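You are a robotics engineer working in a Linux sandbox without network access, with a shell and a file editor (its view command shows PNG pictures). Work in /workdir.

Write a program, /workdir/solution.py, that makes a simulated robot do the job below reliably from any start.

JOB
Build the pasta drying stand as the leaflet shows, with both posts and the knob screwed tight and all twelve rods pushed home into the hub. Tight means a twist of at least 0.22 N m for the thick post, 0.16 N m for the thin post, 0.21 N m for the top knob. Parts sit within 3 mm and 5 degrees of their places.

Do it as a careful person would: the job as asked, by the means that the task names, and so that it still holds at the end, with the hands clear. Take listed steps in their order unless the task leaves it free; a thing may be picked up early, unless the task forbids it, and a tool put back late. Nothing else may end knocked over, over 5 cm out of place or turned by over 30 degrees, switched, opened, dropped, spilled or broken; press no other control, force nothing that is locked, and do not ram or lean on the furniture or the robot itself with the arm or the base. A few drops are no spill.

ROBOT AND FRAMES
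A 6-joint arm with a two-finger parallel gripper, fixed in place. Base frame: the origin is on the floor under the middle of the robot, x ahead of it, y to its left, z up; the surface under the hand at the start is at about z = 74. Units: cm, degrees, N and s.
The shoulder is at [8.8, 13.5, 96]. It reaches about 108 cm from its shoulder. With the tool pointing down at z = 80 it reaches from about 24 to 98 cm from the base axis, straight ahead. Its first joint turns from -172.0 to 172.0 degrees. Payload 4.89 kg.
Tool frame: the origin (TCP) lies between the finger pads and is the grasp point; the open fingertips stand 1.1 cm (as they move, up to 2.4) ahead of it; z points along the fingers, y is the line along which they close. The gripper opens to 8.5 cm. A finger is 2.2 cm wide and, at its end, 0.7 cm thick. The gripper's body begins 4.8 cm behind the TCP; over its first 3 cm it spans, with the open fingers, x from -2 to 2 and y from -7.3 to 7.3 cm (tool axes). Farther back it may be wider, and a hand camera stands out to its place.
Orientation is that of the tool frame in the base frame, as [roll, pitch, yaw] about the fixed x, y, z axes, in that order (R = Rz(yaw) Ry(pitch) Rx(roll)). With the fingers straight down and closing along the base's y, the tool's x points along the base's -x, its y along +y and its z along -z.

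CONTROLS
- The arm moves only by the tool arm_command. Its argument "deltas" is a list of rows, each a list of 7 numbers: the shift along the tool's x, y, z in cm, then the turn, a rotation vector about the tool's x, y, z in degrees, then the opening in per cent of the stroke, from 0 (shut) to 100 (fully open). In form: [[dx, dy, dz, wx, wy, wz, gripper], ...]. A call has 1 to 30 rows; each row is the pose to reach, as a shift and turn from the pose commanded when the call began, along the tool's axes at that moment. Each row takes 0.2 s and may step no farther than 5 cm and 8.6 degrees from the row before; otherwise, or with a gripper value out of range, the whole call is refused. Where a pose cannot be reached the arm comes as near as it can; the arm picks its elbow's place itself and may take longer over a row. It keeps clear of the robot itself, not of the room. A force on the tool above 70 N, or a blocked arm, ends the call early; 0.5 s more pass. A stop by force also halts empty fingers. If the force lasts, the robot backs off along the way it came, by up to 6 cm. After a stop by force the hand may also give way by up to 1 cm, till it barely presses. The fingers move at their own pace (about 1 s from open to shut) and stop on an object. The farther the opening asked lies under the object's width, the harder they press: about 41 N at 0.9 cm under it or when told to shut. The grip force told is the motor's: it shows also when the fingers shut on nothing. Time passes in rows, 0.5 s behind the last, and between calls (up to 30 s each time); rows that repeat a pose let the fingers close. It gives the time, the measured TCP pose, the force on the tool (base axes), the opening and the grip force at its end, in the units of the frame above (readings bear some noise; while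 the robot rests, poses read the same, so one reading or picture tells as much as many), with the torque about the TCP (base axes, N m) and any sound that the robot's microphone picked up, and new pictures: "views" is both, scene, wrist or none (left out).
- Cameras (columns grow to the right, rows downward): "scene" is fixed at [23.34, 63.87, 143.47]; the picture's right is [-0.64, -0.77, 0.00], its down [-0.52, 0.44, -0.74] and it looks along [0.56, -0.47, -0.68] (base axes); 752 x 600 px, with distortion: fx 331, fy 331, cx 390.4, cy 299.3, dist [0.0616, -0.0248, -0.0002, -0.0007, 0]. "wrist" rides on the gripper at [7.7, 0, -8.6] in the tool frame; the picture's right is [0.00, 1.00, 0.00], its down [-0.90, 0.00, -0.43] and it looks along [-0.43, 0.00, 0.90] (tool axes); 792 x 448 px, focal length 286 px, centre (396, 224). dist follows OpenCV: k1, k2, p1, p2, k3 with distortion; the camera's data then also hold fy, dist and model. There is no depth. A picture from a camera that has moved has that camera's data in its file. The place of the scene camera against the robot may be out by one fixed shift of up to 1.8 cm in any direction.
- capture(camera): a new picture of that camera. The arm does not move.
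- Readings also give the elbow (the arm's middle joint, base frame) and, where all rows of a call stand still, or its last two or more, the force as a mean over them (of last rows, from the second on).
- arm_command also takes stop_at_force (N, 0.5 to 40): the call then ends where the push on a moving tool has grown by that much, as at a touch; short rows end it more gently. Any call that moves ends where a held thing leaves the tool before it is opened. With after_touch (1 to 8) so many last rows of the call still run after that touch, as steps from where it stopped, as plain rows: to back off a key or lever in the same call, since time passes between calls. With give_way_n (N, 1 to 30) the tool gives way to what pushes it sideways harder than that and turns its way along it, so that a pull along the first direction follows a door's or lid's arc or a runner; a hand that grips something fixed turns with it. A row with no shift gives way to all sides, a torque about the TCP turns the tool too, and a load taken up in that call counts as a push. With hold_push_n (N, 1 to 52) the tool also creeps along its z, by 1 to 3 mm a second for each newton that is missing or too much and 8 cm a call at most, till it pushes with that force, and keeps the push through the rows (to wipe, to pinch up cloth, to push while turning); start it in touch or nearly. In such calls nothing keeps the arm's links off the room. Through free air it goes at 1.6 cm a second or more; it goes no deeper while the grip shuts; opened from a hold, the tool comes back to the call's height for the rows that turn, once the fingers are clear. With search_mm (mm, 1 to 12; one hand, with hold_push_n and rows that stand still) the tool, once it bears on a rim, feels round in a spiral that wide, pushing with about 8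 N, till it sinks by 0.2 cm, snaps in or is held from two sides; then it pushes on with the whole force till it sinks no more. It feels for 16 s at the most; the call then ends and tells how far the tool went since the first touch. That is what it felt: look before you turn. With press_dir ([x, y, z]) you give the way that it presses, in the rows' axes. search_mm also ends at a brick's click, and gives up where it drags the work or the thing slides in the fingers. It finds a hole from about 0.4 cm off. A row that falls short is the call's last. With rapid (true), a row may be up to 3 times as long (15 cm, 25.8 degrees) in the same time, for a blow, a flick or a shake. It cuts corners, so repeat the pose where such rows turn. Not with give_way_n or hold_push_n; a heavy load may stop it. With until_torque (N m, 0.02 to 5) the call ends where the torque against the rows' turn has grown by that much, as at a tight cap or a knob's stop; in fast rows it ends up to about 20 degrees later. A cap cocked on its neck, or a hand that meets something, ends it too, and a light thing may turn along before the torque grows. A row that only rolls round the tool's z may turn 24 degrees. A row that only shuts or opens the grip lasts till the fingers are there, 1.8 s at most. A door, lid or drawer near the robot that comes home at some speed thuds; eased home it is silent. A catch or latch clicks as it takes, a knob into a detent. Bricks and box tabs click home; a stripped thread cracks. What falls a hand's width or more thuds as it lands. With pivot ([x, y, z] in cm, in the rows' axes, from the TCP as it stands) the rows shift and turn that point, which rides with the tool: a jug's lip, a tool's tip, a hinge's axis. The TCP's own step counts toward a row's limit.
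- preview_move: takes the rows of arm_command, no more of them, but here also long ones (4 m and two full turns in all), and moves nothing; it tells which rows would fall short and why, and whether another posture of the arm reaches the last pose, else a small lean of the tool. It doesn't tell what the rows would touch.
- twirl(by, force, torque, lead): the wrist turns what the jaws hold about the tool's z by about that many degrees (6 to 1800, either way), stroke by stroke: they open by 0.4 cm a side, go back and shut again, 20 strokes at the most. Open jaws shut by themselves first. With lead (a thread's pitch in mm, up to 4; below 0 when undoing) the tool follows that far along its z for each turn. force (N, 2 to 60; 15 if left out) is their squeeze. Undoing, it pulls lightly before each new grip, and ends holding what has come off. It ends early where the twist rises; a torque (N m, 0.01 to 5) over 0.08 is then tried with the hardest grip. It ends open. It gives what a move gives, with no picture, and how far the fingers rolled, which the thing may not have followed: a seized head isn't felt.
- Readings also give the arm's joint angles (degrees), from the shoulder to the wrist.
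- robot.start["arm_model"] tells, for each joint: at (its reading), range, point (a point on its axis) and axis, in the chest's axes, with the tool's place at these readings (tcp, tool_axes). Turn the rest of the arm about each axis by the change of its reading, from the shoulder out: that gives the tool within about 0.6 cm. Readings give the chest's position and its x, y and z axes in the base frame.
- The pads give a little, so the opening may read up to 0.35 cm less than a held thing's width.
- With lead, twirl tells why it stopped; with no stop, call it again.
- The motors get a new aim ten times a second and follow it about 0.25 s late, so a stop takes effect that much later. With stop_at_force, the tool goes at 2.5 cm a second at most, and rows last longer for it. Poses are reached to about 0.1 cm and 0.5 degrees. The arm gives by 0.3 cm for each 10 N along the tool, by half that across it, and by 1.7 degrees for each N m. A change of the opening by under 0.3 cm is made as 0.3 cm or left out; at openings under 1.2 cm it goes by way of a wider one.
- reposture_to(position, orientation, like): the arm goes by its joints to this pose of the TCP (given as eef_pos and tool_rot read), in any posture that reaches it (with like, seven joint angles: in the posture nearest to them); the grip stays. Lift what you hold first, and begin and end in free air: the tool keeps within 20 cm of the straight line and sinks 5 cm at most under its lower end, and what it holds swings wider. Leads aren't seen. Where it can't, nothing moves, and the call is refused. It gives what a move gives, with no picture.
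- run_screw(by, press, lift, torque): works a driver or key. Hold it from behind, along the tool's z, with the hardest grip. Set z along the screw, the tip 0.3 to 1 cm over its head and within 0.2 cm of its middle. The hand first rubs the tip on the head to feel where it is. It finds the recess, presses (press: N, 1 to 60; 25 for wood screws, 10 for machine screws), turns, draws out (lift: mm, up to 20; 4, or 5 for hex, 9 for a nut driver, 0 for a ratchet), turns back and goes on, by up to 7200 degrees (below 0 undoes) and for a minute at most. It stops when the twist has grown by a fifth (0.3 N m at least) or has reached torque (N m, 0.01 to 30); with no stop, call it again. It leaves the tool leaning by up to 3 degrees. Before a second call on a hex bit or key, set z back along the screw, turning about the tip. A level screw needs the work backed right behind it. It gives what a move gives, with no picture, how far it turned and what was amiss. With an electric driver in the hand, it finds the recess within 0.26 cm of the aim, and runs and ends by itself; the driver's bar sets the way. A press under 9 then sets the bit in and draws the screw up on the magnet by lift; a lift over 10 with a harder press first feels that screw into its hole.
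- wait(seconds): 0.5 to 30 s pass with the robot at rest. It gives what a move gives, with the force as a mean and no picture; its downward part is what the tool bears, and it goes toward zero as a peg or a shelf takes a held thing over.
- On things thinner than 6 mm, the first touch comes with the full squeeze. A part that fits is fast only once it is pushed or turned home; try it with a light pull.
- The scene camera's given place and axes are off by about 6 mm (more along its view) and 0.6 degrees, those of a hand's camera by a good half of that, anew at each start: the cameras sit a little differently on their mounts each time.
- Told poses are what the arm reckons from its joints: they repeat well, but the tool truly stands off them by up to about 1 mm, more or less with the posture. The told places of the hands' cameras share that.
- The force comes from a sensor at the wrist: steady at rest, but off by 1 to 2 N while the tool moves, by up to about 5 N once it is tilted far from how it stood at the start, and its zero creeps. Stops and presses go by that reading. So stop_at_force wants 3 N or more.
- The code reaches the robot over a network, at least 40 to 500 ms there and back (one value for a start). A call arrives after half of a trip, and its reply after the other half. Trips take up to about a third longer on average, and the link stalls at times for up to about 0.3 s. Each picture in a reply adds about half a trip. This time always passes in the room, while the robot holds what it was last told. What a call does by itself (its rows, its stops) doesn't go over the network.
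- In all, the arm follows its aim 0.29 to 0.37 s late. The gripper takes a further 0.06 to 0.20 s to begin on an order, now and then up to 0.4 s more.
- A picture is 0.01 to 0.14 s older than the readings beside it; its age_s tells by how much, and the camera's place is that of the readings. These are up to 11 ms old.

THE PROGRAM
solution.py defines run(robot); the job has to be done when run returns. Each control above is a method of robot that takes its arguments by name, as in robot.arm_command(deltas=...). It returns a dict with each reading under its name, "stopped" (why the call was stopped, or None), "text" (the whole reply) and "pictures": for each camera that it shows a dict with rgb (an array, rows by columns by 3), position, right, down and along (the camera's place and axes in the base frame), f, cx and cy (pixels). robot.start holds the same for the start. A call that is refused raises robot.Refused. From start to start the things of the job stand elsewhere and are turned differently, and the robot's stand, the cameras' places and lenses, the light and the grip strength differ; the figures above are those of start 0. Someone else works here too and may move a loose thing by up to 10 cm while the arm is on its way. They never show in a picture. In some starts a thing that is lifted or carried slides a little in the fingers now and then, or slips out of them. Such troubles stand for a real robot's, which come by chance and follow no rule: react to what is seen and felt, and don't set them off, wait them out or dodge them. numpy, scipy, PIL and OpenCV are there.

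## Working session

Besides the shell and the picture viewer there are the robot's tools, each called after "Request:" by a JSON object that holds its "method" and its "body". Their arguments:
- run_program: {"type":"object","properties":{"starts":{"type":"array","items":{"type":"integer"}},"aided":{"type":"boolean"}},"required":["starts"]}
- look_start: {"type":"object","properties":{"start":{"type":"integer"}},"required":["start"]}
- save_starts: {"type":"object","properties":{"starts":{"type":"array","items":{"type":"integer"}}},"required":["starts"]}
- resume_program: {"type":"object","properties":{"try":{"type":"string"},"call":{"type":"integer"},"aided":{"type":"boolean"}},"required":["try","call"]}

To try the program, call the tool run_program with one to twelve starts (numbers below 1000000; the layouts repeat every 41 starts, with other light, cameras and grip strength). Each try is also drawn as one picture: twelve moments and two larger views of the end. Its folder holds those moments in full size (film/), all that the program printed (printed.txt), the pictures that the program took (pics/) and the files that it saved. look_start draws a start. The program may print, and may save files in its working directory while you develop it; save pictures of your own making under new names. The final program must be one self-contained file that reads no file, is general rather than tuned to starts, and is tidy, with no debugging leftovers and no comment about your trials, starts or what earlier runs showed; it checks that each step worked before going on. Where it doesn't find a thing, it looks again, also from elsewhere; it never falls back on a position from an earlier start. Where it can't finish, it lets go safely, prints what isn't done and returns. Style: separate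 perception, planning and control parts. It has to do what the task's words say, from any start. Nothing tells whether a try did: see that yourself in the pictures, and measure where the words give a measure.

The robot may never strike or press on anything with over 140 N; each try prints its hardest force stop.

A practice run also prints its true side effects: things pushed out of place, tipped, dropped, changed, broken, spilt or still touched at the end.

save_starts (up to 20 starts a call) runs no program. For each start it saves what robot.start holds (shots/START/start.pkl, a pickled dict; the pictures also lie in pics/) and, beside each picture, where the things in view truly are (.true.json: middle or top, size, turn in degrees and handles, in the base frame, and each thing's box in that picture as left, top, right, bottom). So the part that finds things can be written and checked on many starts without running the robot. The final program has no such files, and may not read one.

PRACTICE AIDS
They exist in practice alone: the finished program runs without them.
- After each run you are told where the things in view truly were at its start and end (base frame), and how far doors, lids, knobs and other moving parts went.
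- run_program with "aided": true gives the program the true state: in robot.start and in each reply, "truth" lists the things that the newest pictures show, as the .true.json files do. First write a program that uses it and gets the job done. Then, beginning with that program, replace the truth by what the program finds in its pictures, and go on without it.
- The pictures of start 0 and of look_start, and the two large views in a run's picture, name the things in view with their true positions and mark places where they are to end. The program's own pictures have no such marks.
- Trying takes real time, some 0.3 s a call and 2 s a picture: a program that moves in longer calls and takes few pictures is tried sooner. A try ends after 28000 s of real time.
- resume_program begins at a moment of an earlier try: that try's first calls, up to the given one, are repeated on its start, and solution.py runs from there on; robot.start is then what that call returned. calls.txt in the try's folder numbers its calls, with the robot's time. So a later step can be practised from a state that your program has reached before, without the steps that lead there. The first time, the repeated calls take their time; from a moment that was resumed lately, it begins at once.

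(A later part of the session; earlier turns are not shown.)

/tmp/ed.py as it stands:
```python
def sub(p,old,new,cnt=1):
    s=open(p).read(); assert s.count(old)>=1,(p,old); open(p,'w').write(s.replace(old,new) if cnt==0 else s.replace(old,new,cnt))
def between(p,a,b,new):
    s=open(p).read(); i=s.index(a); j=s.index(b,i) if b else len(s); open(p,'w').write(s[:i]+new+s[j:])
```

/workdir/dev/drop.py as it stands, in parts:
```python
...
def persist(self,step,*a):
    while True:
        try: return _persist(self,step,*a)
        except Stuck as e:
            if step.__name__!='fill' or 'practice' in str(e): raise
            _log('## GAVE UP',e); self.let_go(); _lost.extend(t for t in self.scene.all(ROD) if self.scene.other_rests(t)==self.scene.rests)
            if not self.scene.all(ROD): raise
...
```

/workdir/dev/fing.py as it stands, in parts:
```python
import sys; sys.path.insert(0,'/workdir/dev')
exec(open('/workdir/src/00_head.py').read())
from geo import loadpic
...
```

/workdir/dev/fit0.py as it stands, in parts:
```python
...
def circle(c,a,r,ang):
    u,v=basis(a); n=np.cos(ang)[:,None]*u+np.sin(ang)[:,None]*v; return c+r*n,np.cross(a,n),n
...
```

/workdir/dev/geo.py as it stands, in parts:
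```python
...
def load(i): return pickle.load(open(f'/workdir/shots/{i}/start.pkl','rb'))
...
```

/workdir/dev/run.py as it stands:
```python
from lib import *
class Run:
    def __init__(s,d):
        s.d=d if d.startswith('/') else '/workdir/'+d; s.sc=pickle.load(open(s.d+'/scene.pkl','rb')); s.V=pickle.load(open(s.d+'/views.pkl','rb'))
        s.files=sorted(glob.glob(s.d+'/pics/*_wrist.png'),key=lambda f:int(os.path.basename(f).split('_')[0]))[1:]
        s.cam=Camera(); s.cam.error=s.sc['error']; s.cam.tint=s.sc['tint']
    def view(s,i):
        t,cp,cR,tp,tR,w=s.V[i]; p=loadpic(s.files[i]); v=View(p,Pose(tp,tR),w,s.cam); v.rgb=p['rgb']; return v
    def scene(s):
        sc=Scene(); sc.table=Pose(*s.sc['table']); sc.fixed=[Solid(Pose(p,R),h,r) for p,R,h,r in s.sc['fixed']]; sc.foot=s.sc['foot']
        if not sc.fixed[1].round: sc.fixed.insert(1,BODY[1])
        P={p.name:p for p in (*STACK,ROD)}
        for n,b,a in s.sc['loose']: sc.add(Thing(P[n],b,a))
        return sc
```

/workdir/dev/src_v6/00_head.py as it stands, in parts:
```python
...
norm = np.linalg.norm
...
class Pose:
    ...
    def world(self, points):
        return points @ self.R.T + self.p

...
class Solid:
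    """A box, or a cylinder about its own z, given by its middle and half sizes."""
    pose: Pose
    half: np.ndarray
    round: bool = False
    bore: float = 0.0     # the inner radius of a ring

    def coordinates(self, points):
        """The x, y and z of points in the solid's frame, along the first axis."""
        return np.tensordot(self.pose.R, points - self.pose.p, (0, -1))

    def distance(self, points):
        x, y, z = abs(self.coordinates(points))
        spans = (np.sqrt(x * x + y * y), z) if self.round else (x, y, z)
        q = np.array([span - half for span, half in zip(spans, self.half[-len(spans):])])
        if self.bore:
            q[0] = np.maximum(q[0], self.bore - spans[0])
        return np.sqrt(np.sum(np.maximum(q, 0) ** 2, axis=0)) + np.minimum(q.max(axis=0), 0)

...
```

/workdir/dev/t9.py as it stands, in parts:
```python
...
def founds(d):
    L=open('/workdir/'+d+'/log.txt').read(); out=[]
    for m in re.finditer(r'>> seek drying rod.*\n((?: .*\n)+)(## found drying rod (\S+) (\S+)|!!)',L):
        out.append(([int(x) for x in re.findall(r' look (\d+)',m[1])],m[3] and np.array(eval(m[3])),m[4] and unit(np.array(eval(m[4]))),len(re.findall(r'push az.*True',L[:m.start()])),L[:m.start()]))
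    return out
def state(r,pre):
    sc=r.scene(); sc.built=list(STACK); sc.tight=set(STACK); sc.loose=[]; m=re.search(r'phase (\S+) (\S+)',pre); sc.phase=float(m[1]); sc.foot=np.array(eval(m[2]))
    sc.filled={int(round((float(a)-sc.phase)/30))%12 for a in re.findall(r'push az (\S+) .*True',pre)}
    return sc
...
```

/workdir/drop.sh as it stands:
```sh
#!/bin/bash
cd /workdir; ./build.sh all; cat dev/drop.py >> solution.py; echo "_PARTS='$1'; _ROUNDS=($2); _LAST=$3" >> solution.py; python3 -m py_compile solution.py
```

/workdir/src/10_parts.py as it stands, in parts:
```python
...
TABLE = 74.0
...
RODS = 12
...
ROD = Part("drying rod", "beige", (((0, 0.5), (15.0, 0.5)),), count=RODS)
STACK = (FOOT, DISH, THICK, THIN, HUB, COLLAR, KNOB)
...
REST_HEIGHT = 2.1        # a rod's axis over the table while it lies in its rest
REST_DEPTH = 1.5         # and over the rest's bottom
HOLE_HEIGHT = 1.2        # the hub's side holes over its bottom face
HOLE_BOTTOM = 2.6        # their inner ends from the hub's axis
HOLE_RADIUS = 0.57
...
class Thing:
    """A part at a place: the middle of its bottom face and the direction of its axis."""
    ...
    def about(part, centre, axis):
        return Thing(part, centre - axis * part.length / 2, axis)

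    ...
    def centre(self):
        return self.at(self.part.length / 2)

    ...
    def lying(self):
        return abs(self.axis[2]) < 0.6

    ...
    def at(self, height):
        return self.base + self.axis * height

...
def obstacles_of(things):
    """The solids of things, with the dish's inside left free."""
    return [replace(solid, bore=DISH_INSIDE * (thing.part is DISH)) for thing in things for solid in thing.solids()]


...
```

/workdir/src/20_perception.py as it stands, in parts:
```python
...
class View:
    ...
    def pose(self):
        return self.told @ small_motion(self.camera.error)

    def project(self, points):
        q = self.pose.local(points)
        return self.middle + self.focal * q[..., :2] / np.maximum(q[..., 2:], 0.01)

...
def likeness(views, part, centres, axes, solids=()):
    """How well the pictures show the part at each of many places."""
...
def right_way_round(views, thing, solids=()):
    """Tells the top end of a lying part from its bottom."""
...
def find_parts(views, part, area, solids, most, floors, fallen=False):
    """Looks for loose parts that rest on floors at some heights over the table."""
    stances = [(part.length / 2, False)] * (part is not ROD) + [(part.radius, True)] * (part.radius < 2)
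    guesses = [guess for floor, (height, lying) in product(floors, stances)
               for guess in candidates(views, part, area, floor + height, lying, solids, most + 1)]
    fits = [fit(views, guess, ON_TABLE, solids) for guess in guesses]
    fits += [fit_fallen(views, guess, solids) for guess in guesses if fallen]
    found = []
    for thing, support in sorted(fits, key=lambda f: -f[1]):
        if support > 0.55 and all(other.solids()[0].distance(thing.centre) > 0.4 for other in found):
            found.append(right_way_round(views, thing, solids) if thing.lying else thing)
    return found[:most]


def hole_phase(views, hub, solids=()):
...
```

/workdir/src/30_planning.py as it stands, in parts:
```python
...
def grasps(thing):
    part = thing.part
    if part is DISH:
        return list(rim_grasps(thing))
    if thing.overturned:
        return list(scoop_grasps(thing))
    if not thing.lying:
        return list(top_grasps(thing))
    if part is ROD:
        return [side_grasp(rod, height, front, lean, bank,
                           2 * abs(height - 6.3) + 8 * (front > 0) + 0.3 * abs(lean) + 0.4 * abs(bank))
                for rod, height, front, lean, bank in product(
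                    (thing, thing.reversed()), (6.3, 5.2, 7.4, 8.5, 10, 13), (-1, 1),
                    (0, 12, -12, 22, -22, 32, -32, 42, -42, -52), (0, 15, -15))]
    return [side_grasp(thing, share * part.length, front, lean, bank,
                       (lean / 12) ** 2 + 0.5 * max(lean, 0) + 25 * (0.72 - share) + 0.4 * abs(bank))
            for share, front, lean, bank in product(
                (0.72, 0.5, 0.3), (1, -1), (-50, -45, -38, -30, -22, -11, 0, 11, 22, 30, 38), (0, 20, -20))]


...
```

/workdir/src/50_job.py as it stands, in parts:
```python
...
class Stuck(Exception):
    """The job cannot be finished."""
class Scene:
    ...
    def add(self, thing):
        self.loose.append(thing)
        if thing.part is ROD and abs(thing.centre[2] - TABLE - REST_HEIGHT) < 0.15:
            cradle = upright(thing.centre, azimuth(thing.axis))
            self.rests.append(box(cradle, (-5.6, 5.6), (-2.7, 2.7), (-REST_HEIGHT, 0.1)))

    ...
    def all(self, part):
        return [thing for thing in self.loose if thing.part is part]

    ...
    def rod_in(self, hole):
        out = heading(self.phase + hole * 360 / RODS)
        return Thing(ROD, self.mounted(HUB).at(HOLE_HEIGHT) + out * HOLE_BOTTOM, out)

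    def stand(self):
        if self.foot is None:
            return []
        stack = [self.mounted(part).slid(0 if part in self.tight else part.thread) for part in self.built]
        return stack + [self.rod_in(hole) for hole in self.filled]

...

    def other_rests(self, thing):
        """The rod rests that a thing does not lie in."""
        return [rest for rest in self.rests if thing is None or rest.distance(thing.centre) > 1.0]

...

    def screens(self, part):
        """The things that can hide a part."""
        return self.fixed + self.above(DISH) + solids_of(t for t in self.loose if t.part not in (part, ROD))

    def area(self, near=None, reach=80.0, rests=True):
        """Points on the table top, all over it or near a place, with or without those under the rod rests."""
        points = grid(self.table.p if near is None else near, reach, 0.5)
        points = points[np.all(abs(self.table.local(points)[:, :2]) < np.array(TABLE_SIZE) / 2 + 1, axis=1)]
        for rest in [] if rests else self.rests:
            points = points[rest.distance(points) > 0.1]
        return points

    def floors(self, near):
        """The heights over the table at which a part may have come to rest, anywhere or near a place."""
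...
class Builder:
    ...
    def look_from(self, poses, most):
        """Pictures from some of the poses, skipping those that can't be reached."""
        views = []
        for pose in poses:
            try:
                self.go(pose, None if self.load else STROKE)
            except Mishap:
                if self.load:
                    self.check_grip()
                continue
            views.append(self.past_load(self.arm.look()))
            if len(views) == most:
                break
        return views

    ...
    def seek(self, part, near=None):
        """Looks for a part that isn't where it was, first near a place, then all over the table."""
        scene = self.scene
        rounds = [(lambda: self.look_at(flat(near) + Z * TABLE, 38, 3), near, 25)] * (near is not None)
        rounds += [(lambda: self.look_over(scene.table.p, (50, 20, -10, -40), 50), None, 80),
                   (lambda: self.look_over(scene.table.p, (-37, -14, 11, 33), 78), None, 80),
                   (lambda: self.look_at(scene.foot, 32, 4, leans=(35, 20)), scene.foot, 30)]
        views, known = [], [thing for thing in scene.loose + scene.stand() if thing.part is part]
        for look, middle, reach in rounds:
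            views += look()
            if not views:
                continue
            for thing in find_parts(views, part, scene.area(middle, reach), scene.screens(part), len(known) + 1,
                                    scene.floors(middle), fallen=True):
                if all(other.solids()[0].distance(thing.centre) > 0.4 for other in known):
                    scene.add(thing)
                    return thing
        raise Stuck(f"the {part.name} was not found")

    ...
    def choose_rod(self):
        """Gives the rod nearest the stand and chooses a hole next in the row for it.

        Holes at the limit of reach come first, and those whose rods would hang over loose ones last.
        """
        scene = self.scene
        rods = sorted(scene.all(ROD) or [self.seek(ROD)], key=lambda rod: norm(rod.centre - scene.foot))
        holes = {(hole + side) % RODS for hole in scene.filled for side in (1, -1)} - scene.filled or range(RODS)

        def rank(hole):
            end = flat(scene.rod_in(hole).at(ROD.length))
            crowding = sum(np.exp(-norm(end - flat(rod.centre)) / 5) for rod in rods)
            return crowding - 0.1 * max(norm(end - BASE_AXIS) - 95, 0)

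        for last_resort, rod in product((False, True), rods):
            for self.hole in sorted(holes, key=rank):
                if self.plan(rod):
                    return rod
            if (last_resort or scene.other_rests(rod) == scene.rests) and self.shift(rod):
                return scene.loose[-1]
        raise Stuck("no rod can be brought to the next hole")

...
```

```bash
cd /workdir && python3 - <<'E'
import json,glob
f=sorted(glob.glob('shots/*/pics/*scene.true.json'))[:3]
print(f)
for x in f[:2]:
    j=json.load(open(x))
    for t in (j if isinstance(j,list) else j.get('things',j)):
        if 'rest' in str(t) : print(t)
E
cd dev; time python3 t9.py 10 14 18 23 29 31 34 7
```

```text
['shots/0/pics/000_scene.true.json', 'shots/1/pics/000_scene.true.json', 'shots/10/pics/000_scene.true.json']
10 160 3 [13.28  5.43  5.32] sup 0.70 lk 0.24 col 0.69 [0.8  0.18]
14 104 7 [-29.95 -28.49   0.49] sup 0.95 lk 0.98 col 0.99 [0.98 0.87 0.79]
14 118 3 [ 8.92  5.75 22.3 ] sup 0.56 lk 0.67 col 0.60 [0.67 0.46 0.13]
14 199 4 [33.53 18.29  0.5 ] sup 0.78 lk 0.86 col 0.96 [0.89 0.71 0.71]
18 71 7 [-28.87 -15.34   0.51] sup 0.81 lk 0.71 col 0.95 [0.93 0.78 0.75 0.56]
23 102 3 [-19.16 -21.44   3.1 ] sup 0.57 lk 0.73 col 0.97 [0.96 0.46 0.07]
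23 111 7 [18.09 11.85  0.71] sup 0.81 lk 0.90 col 0.95 [0.89 0.83 0.67 0.65]
23 216 8 [ 9.05 23.41  2.1 ] sup 0.68 lk 0.37 col 0.53 [0.86 0.78 0.6  0.52]
23 229 3 [ 3.67  9.79 21.1 ] sup 0.85 lk 0.31 col 0.70 [0.97 0.88 0.53]
29 142 11 [31.01 32.21  2.28] sup 0.75 lk 0.43 col 0.67 [0.77 0.76 0.76 0.67]
29 215 7 [  7.34 -21.78   1.24] sup 0.96 lk 0.93 col 0.98 [1.   1.   0.81]
29 253 11 [  1.58 -15.78   1.41] sup 0.60 lk 0.37 col 0.52 [0.7  0.55 0.42]
29 265 12 [ 3.23  9.61 22.3 ] sup 0.70 lk 0.81 col 0.85 [0.8  0.59 0.21]
34 174 3 [ 2.75  9.15 22.3 ] sup 0.62 lk 0.46 col 0.69 [0.66 0.5  0.22]
34 181 3 [-1.86 11.07 22.29] sup 0.56 lk 0.44 col 0.61 [0.47 0.47 0.12]
34 187 11 [14.97 32.31  2.1 ] sup 0.60 lk 0.36 col 0.41 [0.77 0.7  0.52 0.5 ]
34 209 12 [-2.52  9.87 22.3 ] sup 0.70 lk 0.83 col 0.85 [0.91 0.84 0.29]
real	0m41.470s
user	0m41.433s
sys	0m0.223s
```

```bash
cd /workdir && python3 - <<'E'
import json,glob
j=json.load(open('shots/0/pics/000_scene.true.json'))
print(str(j)[:2500])
E
cd dev; python3 - <<'E'
from t9 import *
r=Run('runs/041_start29'); 
ims=[]
for i in (215,216,217,218):
    v=r.view(i); ims.append(v.rgb[...,::-1])
cv2.imwrite('/tmp/a.png',np.vstack([np.hstack(ims[:2]),np.hstack(ims[2:])]))
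E
```

```text
{'time_s': 0.0, 'things': [{'name': 'marble foot', 'centre': [53.7, -18.9, 76.2], 'size': [19.0, 19.0, 4.4], 'yaw': -44.0, 'tilt': 0, 'foot_top_z': [74.0, 78.4], 'box': [501, 275, 568, 322]}, {'name': 'flour dish', 'centre': [91.8, -22.0, 75.2], 'size': [15.0, 15.0, 2.4], 'yaw': -131.0, 'tilt': 0, 'foot_top_z': [74.0, 76.4], 'box': [430, 228, 470, 254]}, {'name': 'rod hub', 'centre': [38.5, -66.7, 75.8], 'size': [9.8, 9.8, 3.6], 'yaw': -179.0, 'tilt': 0, 'foot_top_z': [74.0, 77.6], 'box': [635, 249, 674, 273]}, {'name': 'brass collar', 'centre': [90.8, -0.5, 74.5], 'size': [2.8, 2.8, 1.0], 'yaw': 166.0, 'tilt': 0, 'foot_top_z': [74.0, 75.0], 'box': [404, 262, 412, 269]}, {'name': 'drying rod', 'centre': [83.5, 10.8, 76.1], 'size': [15.0, 1.0, 1.0], 'yaw': -67.0, 'tilt': 0, 'foot_top_z': [75.6, 76.6], 'box': [385, 272, 408, 302]}, {'name': 'drying rod', 'centre': [80.5, 9.6, 76.1], 'size': [15.0, 1.0, 1.0], 'yaw': -67.0, 'tilt': 0, 'foot_top_z': [75.6, 76.6], 'box': [394, 275, 417, 305]}, {'name': 'drying rod', 'centre': [77.6, 8.4, 76.1], 'size': [15.0, 1.0, 1.0], 'yaw': -67.0, 'tilt': 0, 'foot_top_z': [75.6, 76.6], 'box': [403, 278, 426, 308]}, {'name': 'drying rod', 'centre': [74.6, 7.1, 76.1], 'size': [15.0, 1.0, 1.0], 'yaw': -67.0, 'tilt': 0, 'foot_top_z': [75.6, 76.6], 'box': [413, 281, 436, 312]}, {'name': 'drying rod', 'centre': [71.7, 5.9, 76.1], 'size': [15.0, 1.0, 1.0], 'yaw': -67.0, 'tilt': 0, 'foot_top_z': [75.6, 76.6], 'box': [424, 284, 445, 316]}, {'name': 'drying rod', 'centre': [68.7, 4.7, 76.1], 'size': [15.0, 1.0, 1.0], 'yaw': -67.0, 'tilt': 0, 'foot_top_z': [75.6, 76.6], 'box': [434, 287, 455, 320]}, {'name': 'drying rod', 'centre': [41.8, -35.2, 76.1], 'size': [15.0, 1.0, 1.0], 'yaw': -38.0, 'tilt': 0, 'foot_top_z': [75.6, 76.6], 'box':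 [587, 276, 615, 311]}, {'name': 'drying rod', 'centre': [39.8, -37.8, 76.1], 'size': [15.0, 1.0, 1.0], 'yaw': -38.0, 'tilt': 0, 'foot_top_z': [75.6, 76.6], 'box': [598, 276, 626, 310]}, {'name': 'drying rod', 'centre': [37.8, -40.3, 76.1], 'size': [15.0, 1.0, 1.0], 'yaw': -38.0, 'tilt': 0, 'foot_top_z': [75.6, 76.6], 'box': [608, 276, 637, 310]}, {'name': 'drying rod', 'centre': [35.8, -42.8, 76.1], 'size': [15.0, 1.0, 1.0], 'yaw': -38.0, 'tilt': 0, 'foot_top_z': [75.6, 76.6], 'box': [618, 276, 648, 310]}, {'name': 'drying rod', 'centre': [33.8, -45.3, 76.1], 'size': [15.0, 1.0, 1.0], 'yaw': -38.0, 'tilt': 0, 'foot_top_z': [75.6, 76.6], 'box': [628, 275, 661, 310]}, {'name': 'drying rod', 'centre': [31.8
```

View /tmp/a.png

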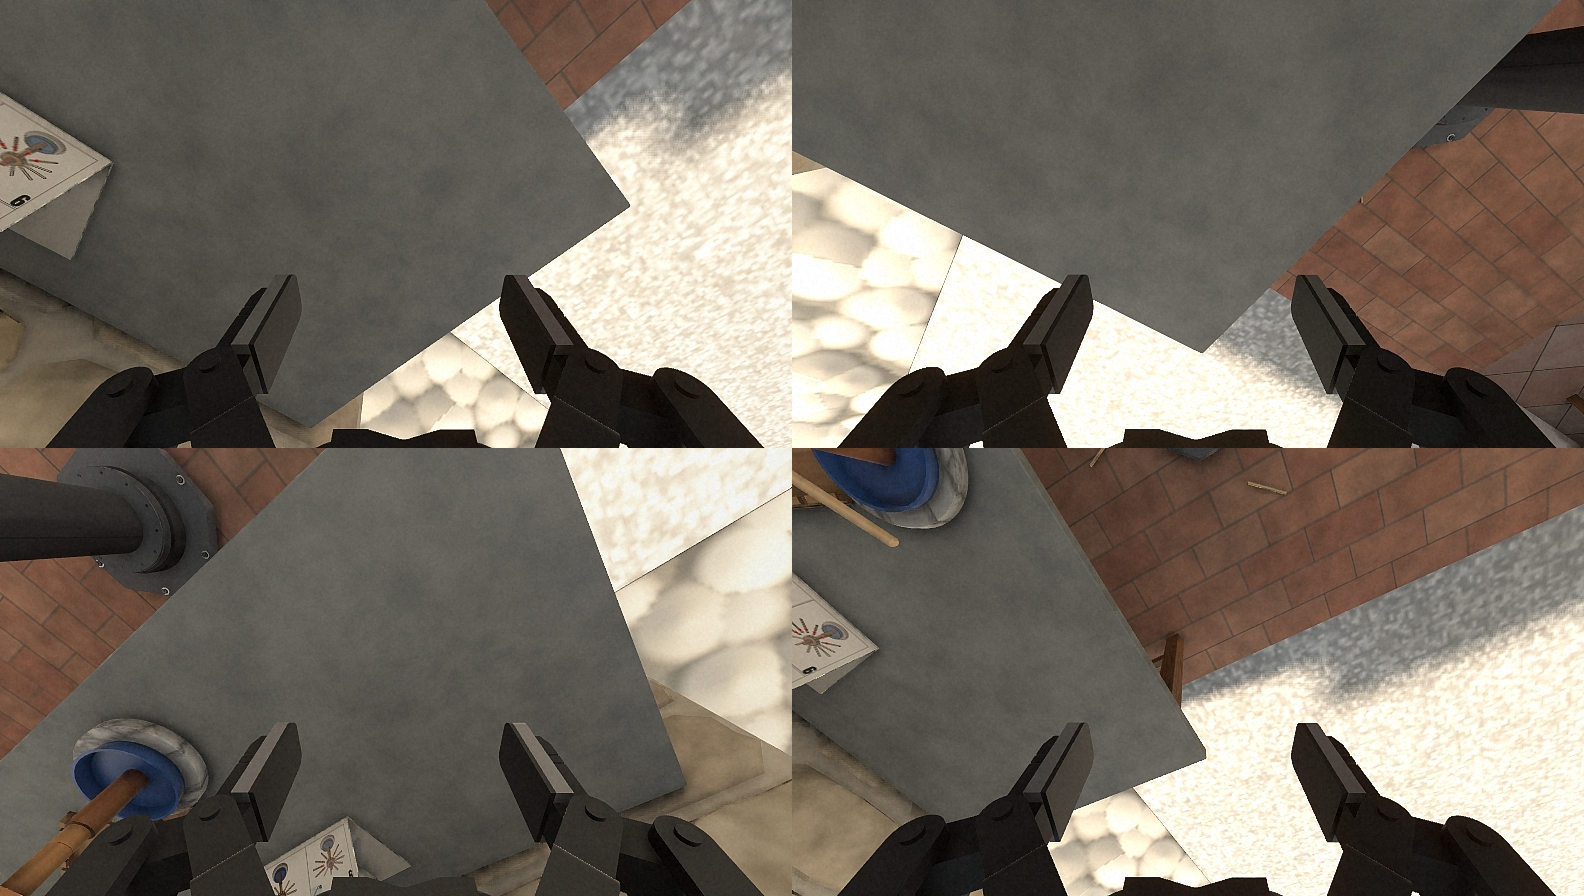

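```bash
cd /workdir/dev; python3 - <<'E'
from t9 import *
r=Run('runs/041_start29'); 
ims=[]
sc=r.scene()
for i in (222,223,224,225):
    v=r.view(i); im=v.rgb[...,::-1].copy()
    for rest in sc.rests:
        for x in (-5.6,-4.4,4.4,5.6):
            for y in (-1.6,0,1.6):
                p=rest.pose.world(np.array([x,y,1.1])); u=v.project(p[None])[0].astype(int); cv2.circle(im,tuple(map(int,u)),1,(0,0,255),-1)
    ims.append(im)
cv2.imwrite('/tmp/a.png',np.vstack([np.hstack(ims[:2]),np.hstack(ims[2:])]))
E
grep -h "rest" /workdir/shots/*/pics/*.true.json | head -2 | cut -c1-100; python3 - <<'E'
import json,glob
seen=0
for f in glob.glob('/workdir/shots/*/pics/*.true.json'):
    for t in json.load(open(f))['things']:
        if 'rest' in t['name'] and seen<3: print(t); seen+=1
E
```

```text
(no output)
```

View /tmp/a.png

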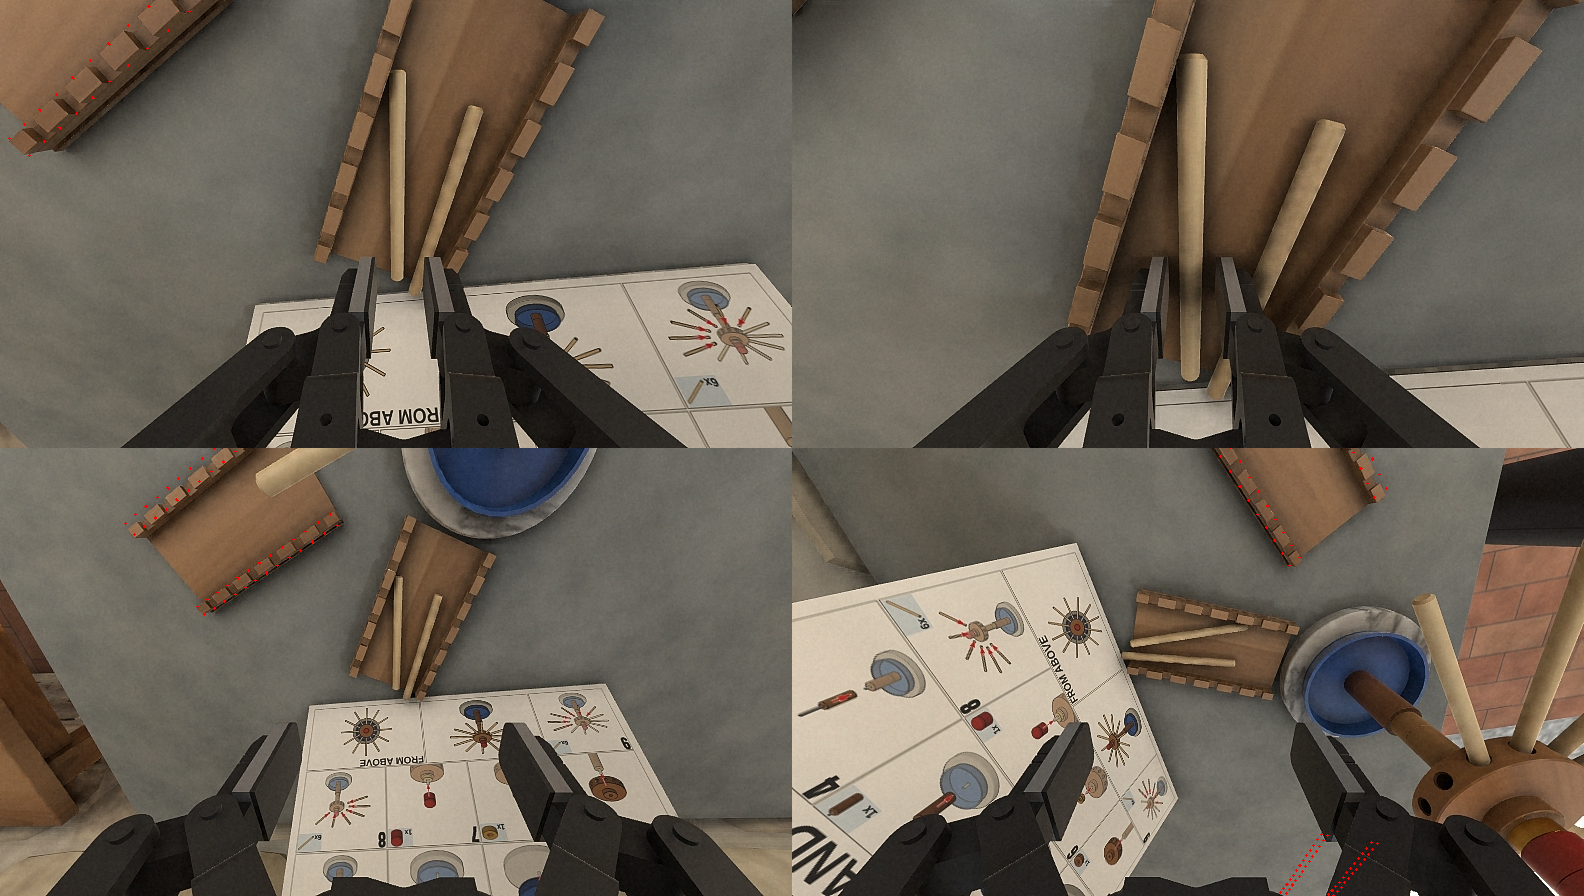

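```bash
cd /workdir && for d in runs/0[2-4]*; do case $d in runs/041*) continue;; esac; [ -f $d/log.txt ] && grep -H -A0 '>> seek\|>> locate_stand' $d/log.txt; done | sed 's/runs.//; s/.log.txt//' | sort | uniq -c | awk '{print}' | tail -60; ls runs | wc -l
```

```text
      1 023_start5:>> seek thin post 
      1 030_start16:>> seek thick post 
      1 030_start17:>> seek rod hub 
      1 030_start21:>> seek flour dish 
      1 033_start11:>> seek flour dish 
      1 033_start11:>> seek rod hub 
      1 033_start13:>> seek flour dish 
      1 033_start16:>> seek thin post 
      1 033_start17:>> seek thin post 
      1 033_start19:>> seek brass collar
      1 033_start30:>> seek flour dish 
      1 033_start39:>> seek drying rod 
      1 033_start39:>> seek thick post 
      2 034_start11:>> seek thick post 
      1 034_start39:>> seek rod hub 
      1 035_start22:>> seek brass collar 
      1 035_start22:>> seek drying rod 
      1 035_start22:>> seek flour dish 
      6 035_start2:>> seek drying rod 
      1 035_start39:>> seek flour dish 
      1 035_start8:>> seek top knob 
      2 038_start42:>> seek rod hub 
      1 038_start49:>> seek rod hub 
      1 038_start49:>> seek top knob 
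      1 038_start61:>> seek brass collar 
      1 038_start61:>> seek thick post 
      1 038_start61:>> seek thin post 
      1 038_start73:>> seek flour dish 
      1 039_start10:>> seek flour dish 
      5 039_start10:>> seek rod hub 
      1 039_start10:>> seek thick post 
      1 039_start12:>> seek thick post 
      2 039_start14:>> seek flour dish 
      6 039_start14:>> seek rod hub 
      1 039_start14:>> seek thin post 
      5 039_start18:>> seek rod hub 
      1 039_start18:>> seek thin post 
      1 039_start23:>> seek flour dish 
      1 039_start23:>> seek thick post 
      1 039_start23:>> seek thin post 
      1 039_start23:>> seek top knob 
      1 039_start5:>> locate_stand
      1 039_start5:>> seek brass collar 
      1 039_start5:>> seek flour dish 
      1 039_start5:>> seek rod hub 
      1 039_start5:>> seek thick post 
      1 039_start5:>> seek thin post 
      1 039_start7:>> seek flour dish 
      1 039_start7:>> seek rod hub 
      1 039_start7:>> seek thin post 
      1 039_start9:>> seek flour dish 
      2 039_start9:>> seek rod hub 
      1 040_start46:>> seek flour dish 
      5 040_start55:>> seek drying rod 
      1 040_start55:>> seek flour dish 
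      1 040_start65:>> seek drying rod 
      2 040_start67:>> seek drying rod 
      1 040_start67:>> seek thick post 
      1 040_start68:>> seek brass collar 
      1 040_start68:>> seek rod hub 
152
```

```bash
cd /workdir && ls runs/040_start55; cat runs/040_start55/printed.txt | head; ls runs/040_start64; for d in runs/03[6-9]* runs/040*; do echo -n "$(basename $d) "; done
```

```text
calls.txt
film
film.png
log.txt
pics
printed.txt
scene.pkl
solution.py
views.pkl
Trying again: a move was stopped: stopped in row 5: the held thing left the tool; the commanded pose is now the measured one.
Trying again: a move was stopped: stopped in row 13: the held thing left the tool; the commanded pose is now the measured one.
Trying again: the drying rod is not in the hand.
Trying again: the drying rod is not in the hand.
Trying again: the drying rod is not in the hand.
Trying again: the drying rod is not in the hand.
Trying again: the drying rod is not in the hand.
Not finished, as a step failed again and again: 1 rods not home.
calls.txt
film
film.png
log.txt
pics
printed.txt
scene.pkl
solution.py
views.pkl
036_start2 036_start20 036_start28 037_start2 038_start41 038_start42 038_start43 038_start44 038_start45 038_start47 038_start49 038_start60 038_start61 038_start62 038_start71 038_start73 039_start10 039_start12 039_start14 039_start18 039_start23 039_start5 039_start7 039_start9 040_start114 040_start46 040_start48 040_start50 040_start51 040_start53 040_start55 040_start59 040_start64 040_start65 040_start67 040_start68 
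```

```bash
cd /workdir && cp -r src dev/src_v7a && PYTHONPATH=dev python3 - <<'E'
from ed import *
P='src/10_parts.py'; J='src/50_job.py'; V='src/20_perception.py'
sub(P,'''REST_DEPTH = 1.5         # and over the rest's bottom
''','''REST_DEPTH = 1.5         # and over the rest's bottom
REST_RAILS = (4.4, 5.6)  # the rails' inner and outer faces from the rest's middle
''')
sub(P,"return abs(self.axis[2]) < 0.6","return self.part is ROD or abs(self.axis[2]) < 0.6")
sub('src/00_head.py',"bore: float = 0.0     # the inner radius of a ring","bore: float = 0.0     # the inner radius of a ring, or half the gap along x between two slabs")
sub(J,"(-5.6, 5.6), (-2.7, 2.7)","(-REST_RAILS[1], REST_RAILS[1]), (-2.7, 2.7)")
between(J,"    def other_rests(self, thing):","    def screens(self, part):",'''    def in_rest(self, thing):
        return any(rest.distance(thing.centre) < 1 for rest in self.rests)

    def rails(self):
        return [replace(rest, bore=REST_RAILS[0]) for rest in self.rests]

    def furniture(self, thing):
        """The solids other than parts. Of a rest that a thing lies in, only the rails count."""
        return self.fixed + [rail if thing and rest.distance(thing.centre) < 1 else rest
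                             for rest, rail in zip(self.rests, self.rails())]

    def solids(self, but=None):
        """All that stands in the way, but for a thing."""
        things = [thing for thing in self.loose if thing is not but] + self.stand()
        return self.furniture(but) + obstacles_of(things)

    def solids_for(self, thing):
        """The solids, but for a thing, as they will stand when its turn comes."""
        if thing.part is ROD:
            return self.solids(thing)
        count = STACK.index(thing.part)
        things = [other for other in self.loose if other.part not in STACK[:count + 1]]
        return self.furniture(thing) + obstacles_of(things + list(map(self.mounted, STACK[:count])))

    def explains(self, rod):
        """Whether what looks like a loose rod runs along a known rod or along a rest's rail."""
        spine = rod.at(np.linspace(0, ROD.length, 9)[:, None])
        doubles = [(other.solids(), 0.4) for other in self.all(ROD)]
        doubles += [(self.rod_in(hole).solids(), 1.5) for hole in self.filled]
        doubles += [(self.rails(), 0.4)] * bool(self.rests)
        return any(np.median(np.min([solid.distance(spine) for solid in solids], axis=0)) < gap
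                   for solids, gap in doubles)

''')
sub(J,"(last_resort or scene.other_rests(rod) == scene.rests)","(last_resort or not scene.in_rest(rod))")
between(J,"        views, known = [], [thing for","        raise Stuck(f\"the {part.name} was not found\")",'''        views = []
        for look, middle, reach in rounds:
            views += look()
            if not views:
                continue
            for thing in find_parts(views, part, scene.area(middle, reach), scene.screens(part), part.count + 2,
                                    scene.floors(middle), fallen=True):
                if not (part is ROD and scene.explains(thing)):
                    scene.add(thing)
                    return thing
''')
sub(V,'''    for thing, support in sorted(fits, key=lambda f: -f[1]):
        if support > 0.55 and all(other.solids()[0].distance(thing.centre) > 0.4 for other in found):
            found.append(right_way_round(views, thing, solids) if thing.lying else thing)
''','''    for thing, support in sorted(fits, key=lambda f: -f[1]):
        if support < 0.55 or any(other.solids()[0].distance(thing.centre) < 0.4 for other in found):
            continue
        if part is not ROD or likeness(views, part, thing.centre[None], thing.axis[None], solids)[0] > 0.35:
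            found.append(right_way_round(views, thing, solids) if thing.lying else thing)
''')
sub('dev/drop.py',"if self.scene.other_rests(t)==self.scene.rests","if not self.scene.in_rest(t)")
E
grep -n "other_rests" -r src dev/*.py
```

```text
(no output)
```

```bash
cd /workdir && PYTHONPATH=dev python3 - <<'E'
from ed import *
J='src/50_job.py'
sub(J,'''            for thing in find_parts(views, part, scene.area(middle, reach), scene.screens(part), part.count + 2,
                                    scene.floors(middle), fallen=True):''','''            for thing in find_parts(views, part, scene.area(middle, reach), scene.screens(part), most,
                                    scene.floors(middle), fallen=True):''')
sub(J,'''        views = []
        for look, middle, reach in rounds:''','''        views, most = [], RODS + 2 if part is ROD else 1
        for look, middle, reach in rounds:''')
sub(J,"if thing.part is ROD and abs(thing.centre[2] - TABLE - REST_HEIGHT) < 0.15:","if thing.part is ROD and all(abs(thing.at(h)[2] - TABLE - REST_HEIGHT) < 0.25 for h in (0, ROD.length)):")
E
cd dev; cat > t10.py <<'E'
from t9 import *
for s in sys.argv[1:]:
    d='runs/041_start'+s; r=Run(d); last=None; n=0
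    for ids,c,a,_,pre in founds(d):
        if c is None or (last is not None and norm(c-last)<0.4): continue
        last=c; sc=state(r,pre); vs=[r.view(i) for i in ids]; sol=sc.screens(ROD); t=Thing.about(ROD,sc.foot+c,a); n+=1
        lk=likeness(vs,ROD,t.centre[None],t.axis[None],sol)[0]; ex=sc.explains(t)
        if ex or lk<.6: print(s,ids[0],len(ids),c,'lk %.2f'%lk,ex,flush=True)
    print(s,n)
E
cat > t11.py <<'E'
from run import *
for d in sys.argv[1:]:
    r=Run(d); sc=r.scene(); L=open(r.d+'/log.txt').read(); n=L[:L.index('\ncal')].count(' look')
    vs=[r.view(i) for i in range(n)]; rods=sc.all(ROD); 
    lk=likeness(vs,ROD,np.array([t.centre for t in rods]),np.array([t.axis for t in rods]),sc.fixed)
    print(os.path.basename(d),n,'lk min %.2f'%lk.min(),'rests',len(sc.rests),'ends %.2f'%max(abs(t.at(h)[2]-76.1) for t in rods for h in (0,15)),flush=True)
E
(python3 t10.py 10 14 18 23 29 31 34 7 > /tmp/t10.txt &  python3 t11.py /workdir/runs/035* /workdir/runs/038* /workdir/runs/040* > /tmp/t11.txt; wait); cat /tmp/t10.txt /tmp/t11.txt
```

```text
10 160 3 [13.28  5.43  5.32] lk 0.19 False
10 10
14 118 3 [ 8.92  5.75 22.3 ] lk 0.66 True
14 11
18 13
23 216 8 [ 9.05 23.41  2.1 ] lk 0.35 True
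23 229 3 [ 3.67  9.79 21.1 ] lk 0.36 True
23 12
29 142 11 [31.01 32.21  2.28] lk 0.43 True
29 253 11 [  1.58 -15.78   1.41] lk 0.40 False
29 265 12 [ 3.23  9.61 22.3 ] lk 0.80 True
29 9
31 11
34 174 3 [ 2.75  9.15 22.3 ] lk 0.46 True
34 181 3 [-1.86 11.07 22.29] lk 0.44 True
34 187 11 [14.97 32.31  2.1 ] lk 0.35 True
34 209 12 [-2.52  9.87 22.3 ] lk 0.84 True
34 14
7 10
035_start15 13 lk min 0.84 rests 12 ends 0.01
035_start17 13 lk min 0.82 rests 12 ends 0.02
035_start2 13 lk min 0.81 rests 12 ends 0.02
035_start20 12 lk min 0.84 rests 12 ends 0.02
035_start22 13 lk min 0.87 rests 12 ends 0.03
035_start25 13 lk min 0.81 rests 12 ends 0.01
035_start28 12 lk min 0.84 rests 12 ends 0.01
035_start35 13 lk min 0.81 rests 12 ends 0.02
035_start37 13 lk min 0.85 rests 12 ends 0.01
035_start38 13 lk min 0.85 rests 12 ends 0.01
035_start39 13 lk min 0.84 rests 12 ends 0.02
035_start8 13 lk min 0.82 rests 12 ends 0.02
038_start41 13 lk min 0.85 rests 12 ends 0.02
038_start42 13 lk min 0.87 rests 12 ends 0.02
038_start43 13 lk min 0.84 rests 12 ends 0.01
038_start44 13 lk min 0.84 rests 12 ends 0.03
038_start45 13 lk min 0.85 rests 12 ends 0.03
038_start47 13 lk min 0.82 rests 12 ends 0.02
038_start49 13 lk min 0.75 rests 12 ends 0.02
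038_start60 13 lk min 0.83 rests 12 ends 0.01
038_start61 13 lk min 0.83 rests 12 ends 0.02
038_start62 13 lk min 0.79 rests 12 ends 0.02
038_start71 13 lk min 0.78 rests 12 ends 0.01
038_start73 13 lk min 0.85 rests 12 ends 0.02
040_start114 13 lk min 0.83 rests 12 ends 0.02
040_start46 13 lk min 0.83 rests 12 ends 0.02
040_start48 13 lk min 0.84 rests 12 ends 0.02
040_start50 13 lk min 0.86 rests 12 ends 0.01
040_start51 13 lk min 0.79 rests 12 ends 0.02
040_start53 13 lk min 0.82 rests 12 ends 0.02
040_start55 13 lk min 0.81 rests 12 ends 0.01
040_start59 13 lk min 0.89 rests 12 ends 0.04
040_start64 13 lk min 0.81 rests 12 ends 0.02
040_start65 13 lk min 0.85 rests 12 ends 0.02
040_start67 13 lk min 0.85 rests 12 ends 0.03
040_start68 13 lk min 0.85 rests 12 ends 0.02
```

```bash
cd /workdir && sed -i 's/thing.axis\[None\], solids)\[0\] > 0.35:/thing.axis[None], solids)[0] > 0.5:/' src/20_perception.py && cat dev/t8.py; for d in runs/041_*; do grep -B40 'GAVE UP no rod' $d/log.txt | grep '## found' | tail -2 | sed "s/^/$(basename $d) /"; done
```

```text
"""random fallen rods: can they be planned?"""
from dry import *
from t2 import allruns
A=allruns(); rng=np.random.default_rng(int(sys.argv[1])); res={}
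for it in range(int(sys.argv[2])):
    k=rng.choice(list(A)); sc=Run(A[k]).scene()
    b=Builder.__new__(Builder); b.scene=sc; b.arm=a=FA(); a.b=b; b.load=None; b.hole=None; b.failed=[]
    n=int(rng.integers(0,12)); sc.built=list(STACK); sc.tight=set(STACK); rods=sorted(sc.all(ROD),key=lambda r:norm(r.centre-sc.foot)); sc.phase=rng.uniform(0,30)
    h0=int(rng.integers(12)); sc.filled={(h0+i)%12 for i in range(n)}; sc.loose=rods[n+1:]
    while True:
        c=sc.foot+heading(rng.uniform(0,360))*rng.uniform(10,28)+Z*.5; rod=Thing.about(ROD,c,heading(rng.uniform(0,360)))
        if min(s.distance(rod.shell()).min() for s in sc.solids())>0 and np.all(abs(sc.table.local(c)[:2])<[34,60]): break
    sc.loose.append(rod); b.hole=(h0+n)%12; t0=time.time()
    def take(t,pl=None):
        g=b.plan(t,pl); b.go(backed_off(g.pose,STANDOFF),g.opening); a.aim=g.pose; sc.forget(t); b.load=Load(g,g.held,g.held,1,g.held); a.opening=0; b.g=g
    b.take=take
    try:
        g=b.plan(rod)
        if g: b.pick(rod); T=b.target(ROD); b.hover(T,lead_of(T)); o='direct'
        else: o='shift' if b.shift(rod) else 'NONE'
    except (Mishap,Stuck) as e: o='ERR '+str(e)
    res[o]=res.get(o,0)+1
    if o!='direct' or g.cost>40: print(k,'n',n,'r %.0f az %.0f rel %.0f'%(norm(flat(c-sc.foot)),wrap(azimuth(c-sc.foot)-azimuth(sc.foot-BASE_AXIS)),angle(rod.axis,flat(c-sc.foot))),o,o!='NONE' and hasattr(b,'g') and 'c%.0f l%.0f'%(b.g.cost,np.degrees(np.arcsin(b.g.pose.R[2,0]))),'%.0fs'%(time.time()-t0),flush=True)
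print(res)
041_start14 ## found drying rod [33.53,18.29,0.5] [0.,1.,0.] cpu 2
041_start23 ## found drying rod [3.67,9.79,21.1] [0.34,0.94,-0.04] cpu 2
041_start31 ## found drying rod [-15.85,6.05,0.51] [-0.96,0.27,0.] cpu 2
041_start34 ## found drying rod [15.32,-5.09,0.51] [0.99,0.11,0.] cpu 2
```

```bash
cd /workdir && sed -i 's/(6.3, 5.2, 7.4, 8.5, 10, 13)/(6.3, 5.2, 7.4, 8.5, 10, 12.5, 14.2)/' src/30_planning.py && cd dev && (timeout 560 python3 t8.py 1 60 > /tmp/a1.txt & timeout 560 python3 t8.py 2 60 > /tmp/a2.txt; wait); cat /tmp/a1.txt /tmp/a2.txt
```

```text
18 n 6 r 24 az 43 rel 176 NONE False 10s
20 n 4 r 20 az 47 rel 151 shift c70 l52 26s
3 n 11 r 19 az 79 rel 92 direct c77 l52 1s
14 n 8 r 24 az 11 rel 65 NONE False 14s
21 n 11 r 19 az -90 rel 138 direct c43 l22 2s
5 n 4 r 24 az 32 rel 134 NONE False 12s
12 n 5 r 18 az 38 rel 124 NONE False 18s
39 n 5 r 17 az -123 rel 83 direct c53 l-22 4s
3 n 0 r 13 az 37 rel 129 direct c65 l-42 3s
18 n 6 r 19 az 89 rel 4 direct c80 l52 3s
38 n 8 r 20 az 86 rel 93 direct c43 l-32 1s
31 n 10 r 12 az 160 rel 86 shift c62 l-32 33s
36 n 10 r 11 az -44 rel 96 NONE False 30s
18 n 0 r 13 az 56 rel 76 direct c42 l-32 1s
18 n 11 r 15 az -104 rel 80 shift c43 l-22 32s
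33 n 9 r 12 az 99 rel 82 shift c63 l-42 26s
2 n 5 r 15 az -64 rel 48 shift c44 l32 24s
11 n 6 r 25 az 61 rel 86 shift c92 l52 25s
32 n 6 r 15 az 171 rel 147 shift c27 l-12 76s
19 n 6 r 13 az -141 rel 93 shift c35 l0 23s
31 n 10 r 12 az 172 rel 58 shift c40 l-22 38s
4 n 9 r 20 az -65 rel 105 direct c86 l52 5s
{'NONE': 5, 'direct': 46, 'shift': 9}
32 n 11 r 18 az 79 rel 173 NONE False 19s
35 n 7 r 15 az 25 rel 41 NONE False 21s
29 n 4 r 13 az 37 rel 73 direct c75 l52 2s
20 n 9 r 11 az 19 rel 89 shift c90 l52 31s
38 n 6 r 28 az 36 rel 158 NONE False 13s
4 n 8 r 12 az 141 rel 103 direct c61 l-42 2s
21 n 9 r 14 az 1 rel 109 NONE False 23s
38 n 7 r 18 az 49 rel 179 direct c57 l22 1s
21 n 7 r 13 az 108 rel 54 shift c64 l-22 24s
28 n 8 r 24 az 96 rel 156 NONE False 38s
19 n 11 r 13 az 11 rel 71 NONE False 27s
39 n 1 r 12 az 164 rel 75 direct c44 l-22 2s
19 n 10 r 21 az 5 rel 79 NONE False 18s
39 n 8 r 24 az 55 rel 111 direct c50 l-42 2s
12 n 5 r 16 az 36 rel 87 shift c52 l42 24s
10 n 10 r 19 az 47 rel 75 NONE False 20s
33 n 4 r 18 az 62 rel 120 shift c70 l-42 18s
27 n 8 r 16 az 63 rel 124 NONE False 24s
34 n 9 r 26 az 53 rel 110 NONE False 15s
32 n 9 r 15 az 77 rel 80 direct c87 l52 1s
21 n 11 r 24 az 87 rel 169 direct c46 l-32 3s
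37 n 3 r 25 az 1 rel 162 NONE False 16s
33 n 2 r 13 az 108 rel 125 shift c60 l32 33s
33 n 11 r 11 az -178 rel 73 shift c53 l-32 33s
19 n 0 r 18 az 40 rel 119 direct c62 l42 2s
16 n 2 r 17 az -40 rel 141 direct c60 l-22 4s
{'direct': 43, 'NONE': 11, 'shift': 6}
```

```bash
cd /workdir && python3 - <<'E'
import glob,re,pickle,numpy as np,os
tot=0
for d in sorted(glob.glob('runs/0[0-4]*')):
    if d[5:8] in('039','041','036','037') or not os.path.exists(d+'/log.txt') or not os.path.exists(d+'/scene.pkl'): continue
    L=open(d+'/log.txt').read().split('\n')
    picks=sum(l.startswith('>> take') for l in L)
    if picks==0: continue
    tot+=picks
    foot=pickle.load(open(d+'/scene.pkl','rb'))['foot']
    ev=[]
    for i,l in enumerate(L):
        if l.startswith('>> take'): part=l[8:]; it=i
        if ' take/grip' in l: t0=float(l.split()[1][1:])
        if 'left the tool' in l or ('the held thing' in l):
            w=l.split(); p=np.array(eval(w[4])); v=p-foot
            az=(np.degrees(np.arctan2(v[1],v[0])-np.arctan2(foot[1],foot[0]-6))+180)%360-180
            ev.append('%s dt%.0f r%.0f az%.0f z%.0f'%(part.strip(),float(w[1][1:])-t0,np.hypot(*v[:2]),az,v[2]))
    if ev: print(d[5:],picks,ev)
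print(tot)
E
```

```text
Traceback (most recent call last):
  File "<stdin>", line 15, in <module>
  File "<string>", line 1, in <module>
NameError: name 'was' is not defined
```

```bash
cd /workdir && cat > dev/slips.py <<'E'
import glob,re,pickle,numpy as np,os
tot=0; nr=0
for d in sorted(glob.glob('/workdir/runs/0*')):
    b=os.path.basename(d)
    if b[:3] in('039','041','036','037') or not os.path.exists(d+'/log.txt') or not os.path.exists(d+'/scene.pkl'): continue
    L=open(d+'/log.txt').read().split('\n')
    picks=sum(l.startswith('>> take') for l in L)
    if picks==0: continue
    tot+=picks; nr+=1
    foot=pickle.load(open(d+'/scene.pkl','rb'))['foot']
    ev=[]; n=0; t0=0
    for i,l in enumerate(L):
        if l.startswith('>> take'): part=l[8:]; n+=1
        if ' take/grip' in l or 'take/grip' in l: t0=float(l.split()[1][1:])
        if l.startswith(' c') and 'the held thing' in l:
            w=l.split(); p=np.array(eval(w[4])); v=p-foot
            az=(np.degrees(np.arctan2(v[1],v[0])-np.arctan2(foot[1],foot[0]-6))+180)%360-180
            ev.append('#%d %s %s dt%.0f r%.0f az%.0f z%.0f'%(n,part.strip(),w[2],float(w[1][1:])-t0,np.hypot(*v[:2]),az,v[2]))
    if ev: print(b,picks,ev)
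print(nr,tot)
E
python3 dev/slips.py
```

```text
033_start11 10 ['#1 flour dish go/travel dt4 r27 az60 z10', '#6 rod hub pick/travel dt1 r40 az-77 z8']
033_start16 9 ['#3 thin post pick/travel dt2 r24 az-82 z13']
033_start17 9 ['#4 thin post pick/travel dt2 r31 az-119 z13']
033_start39 13 ['#12 drying rod go/travel dt13 r13 az-52 z23']
034_start11 22 ['#3 thick post go/travel dt6 r11 az-67 z14', '#4 thick post thick post pick/travel dt2 r15 az-29 z6']
034_start13 22 ['#4 thin post go/travel dt6 r0 az66 z28']
034_start39 9 ['#6 rod hub go/travel dt4 r19 az-98 z25']
035_start22 23 ['#1 flour dish go/travel dt4 r9 az34 z10', '#8 brass collar go/travel dt3 r18 az-126 z18', '#20 drying rod go/travel dt5 r15 az-162 z21']
038_start42 20 ['#5 rod hub go/travel dt3 r26 az-105 z20']
038_start49 20 ['#2 top knob top knob go/travel dt6 r23 az-61 z6', '#5 rod hub pick/travel dt2 r60 az-81 z8']
038_start61 22 ['#3 brass collar brass collar go/travel dt6 r46 az-112 z8', '#4 thick post go/travel dt4 r8 az121 z14', '#6 thin post pick/travel dt2 r23 az-48 z13']
040_start55 25 ['#1 flour dish go/travel dt5 r14 az21 z9', '#20 drying rod go/travel dt6 r18 az81 z22', '#24 drying rod take/grip dt0 r23 az86 z3']
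040_start65 19 ['#10 drying rod go/travel dt4 r22 az-162 z9']
040_start68 20 ['#4 rod hub go/travel dt3 r31 az-67 z15', '#6 brass collar pick/travel dt1 r27 az-15 z6']
54 897
```

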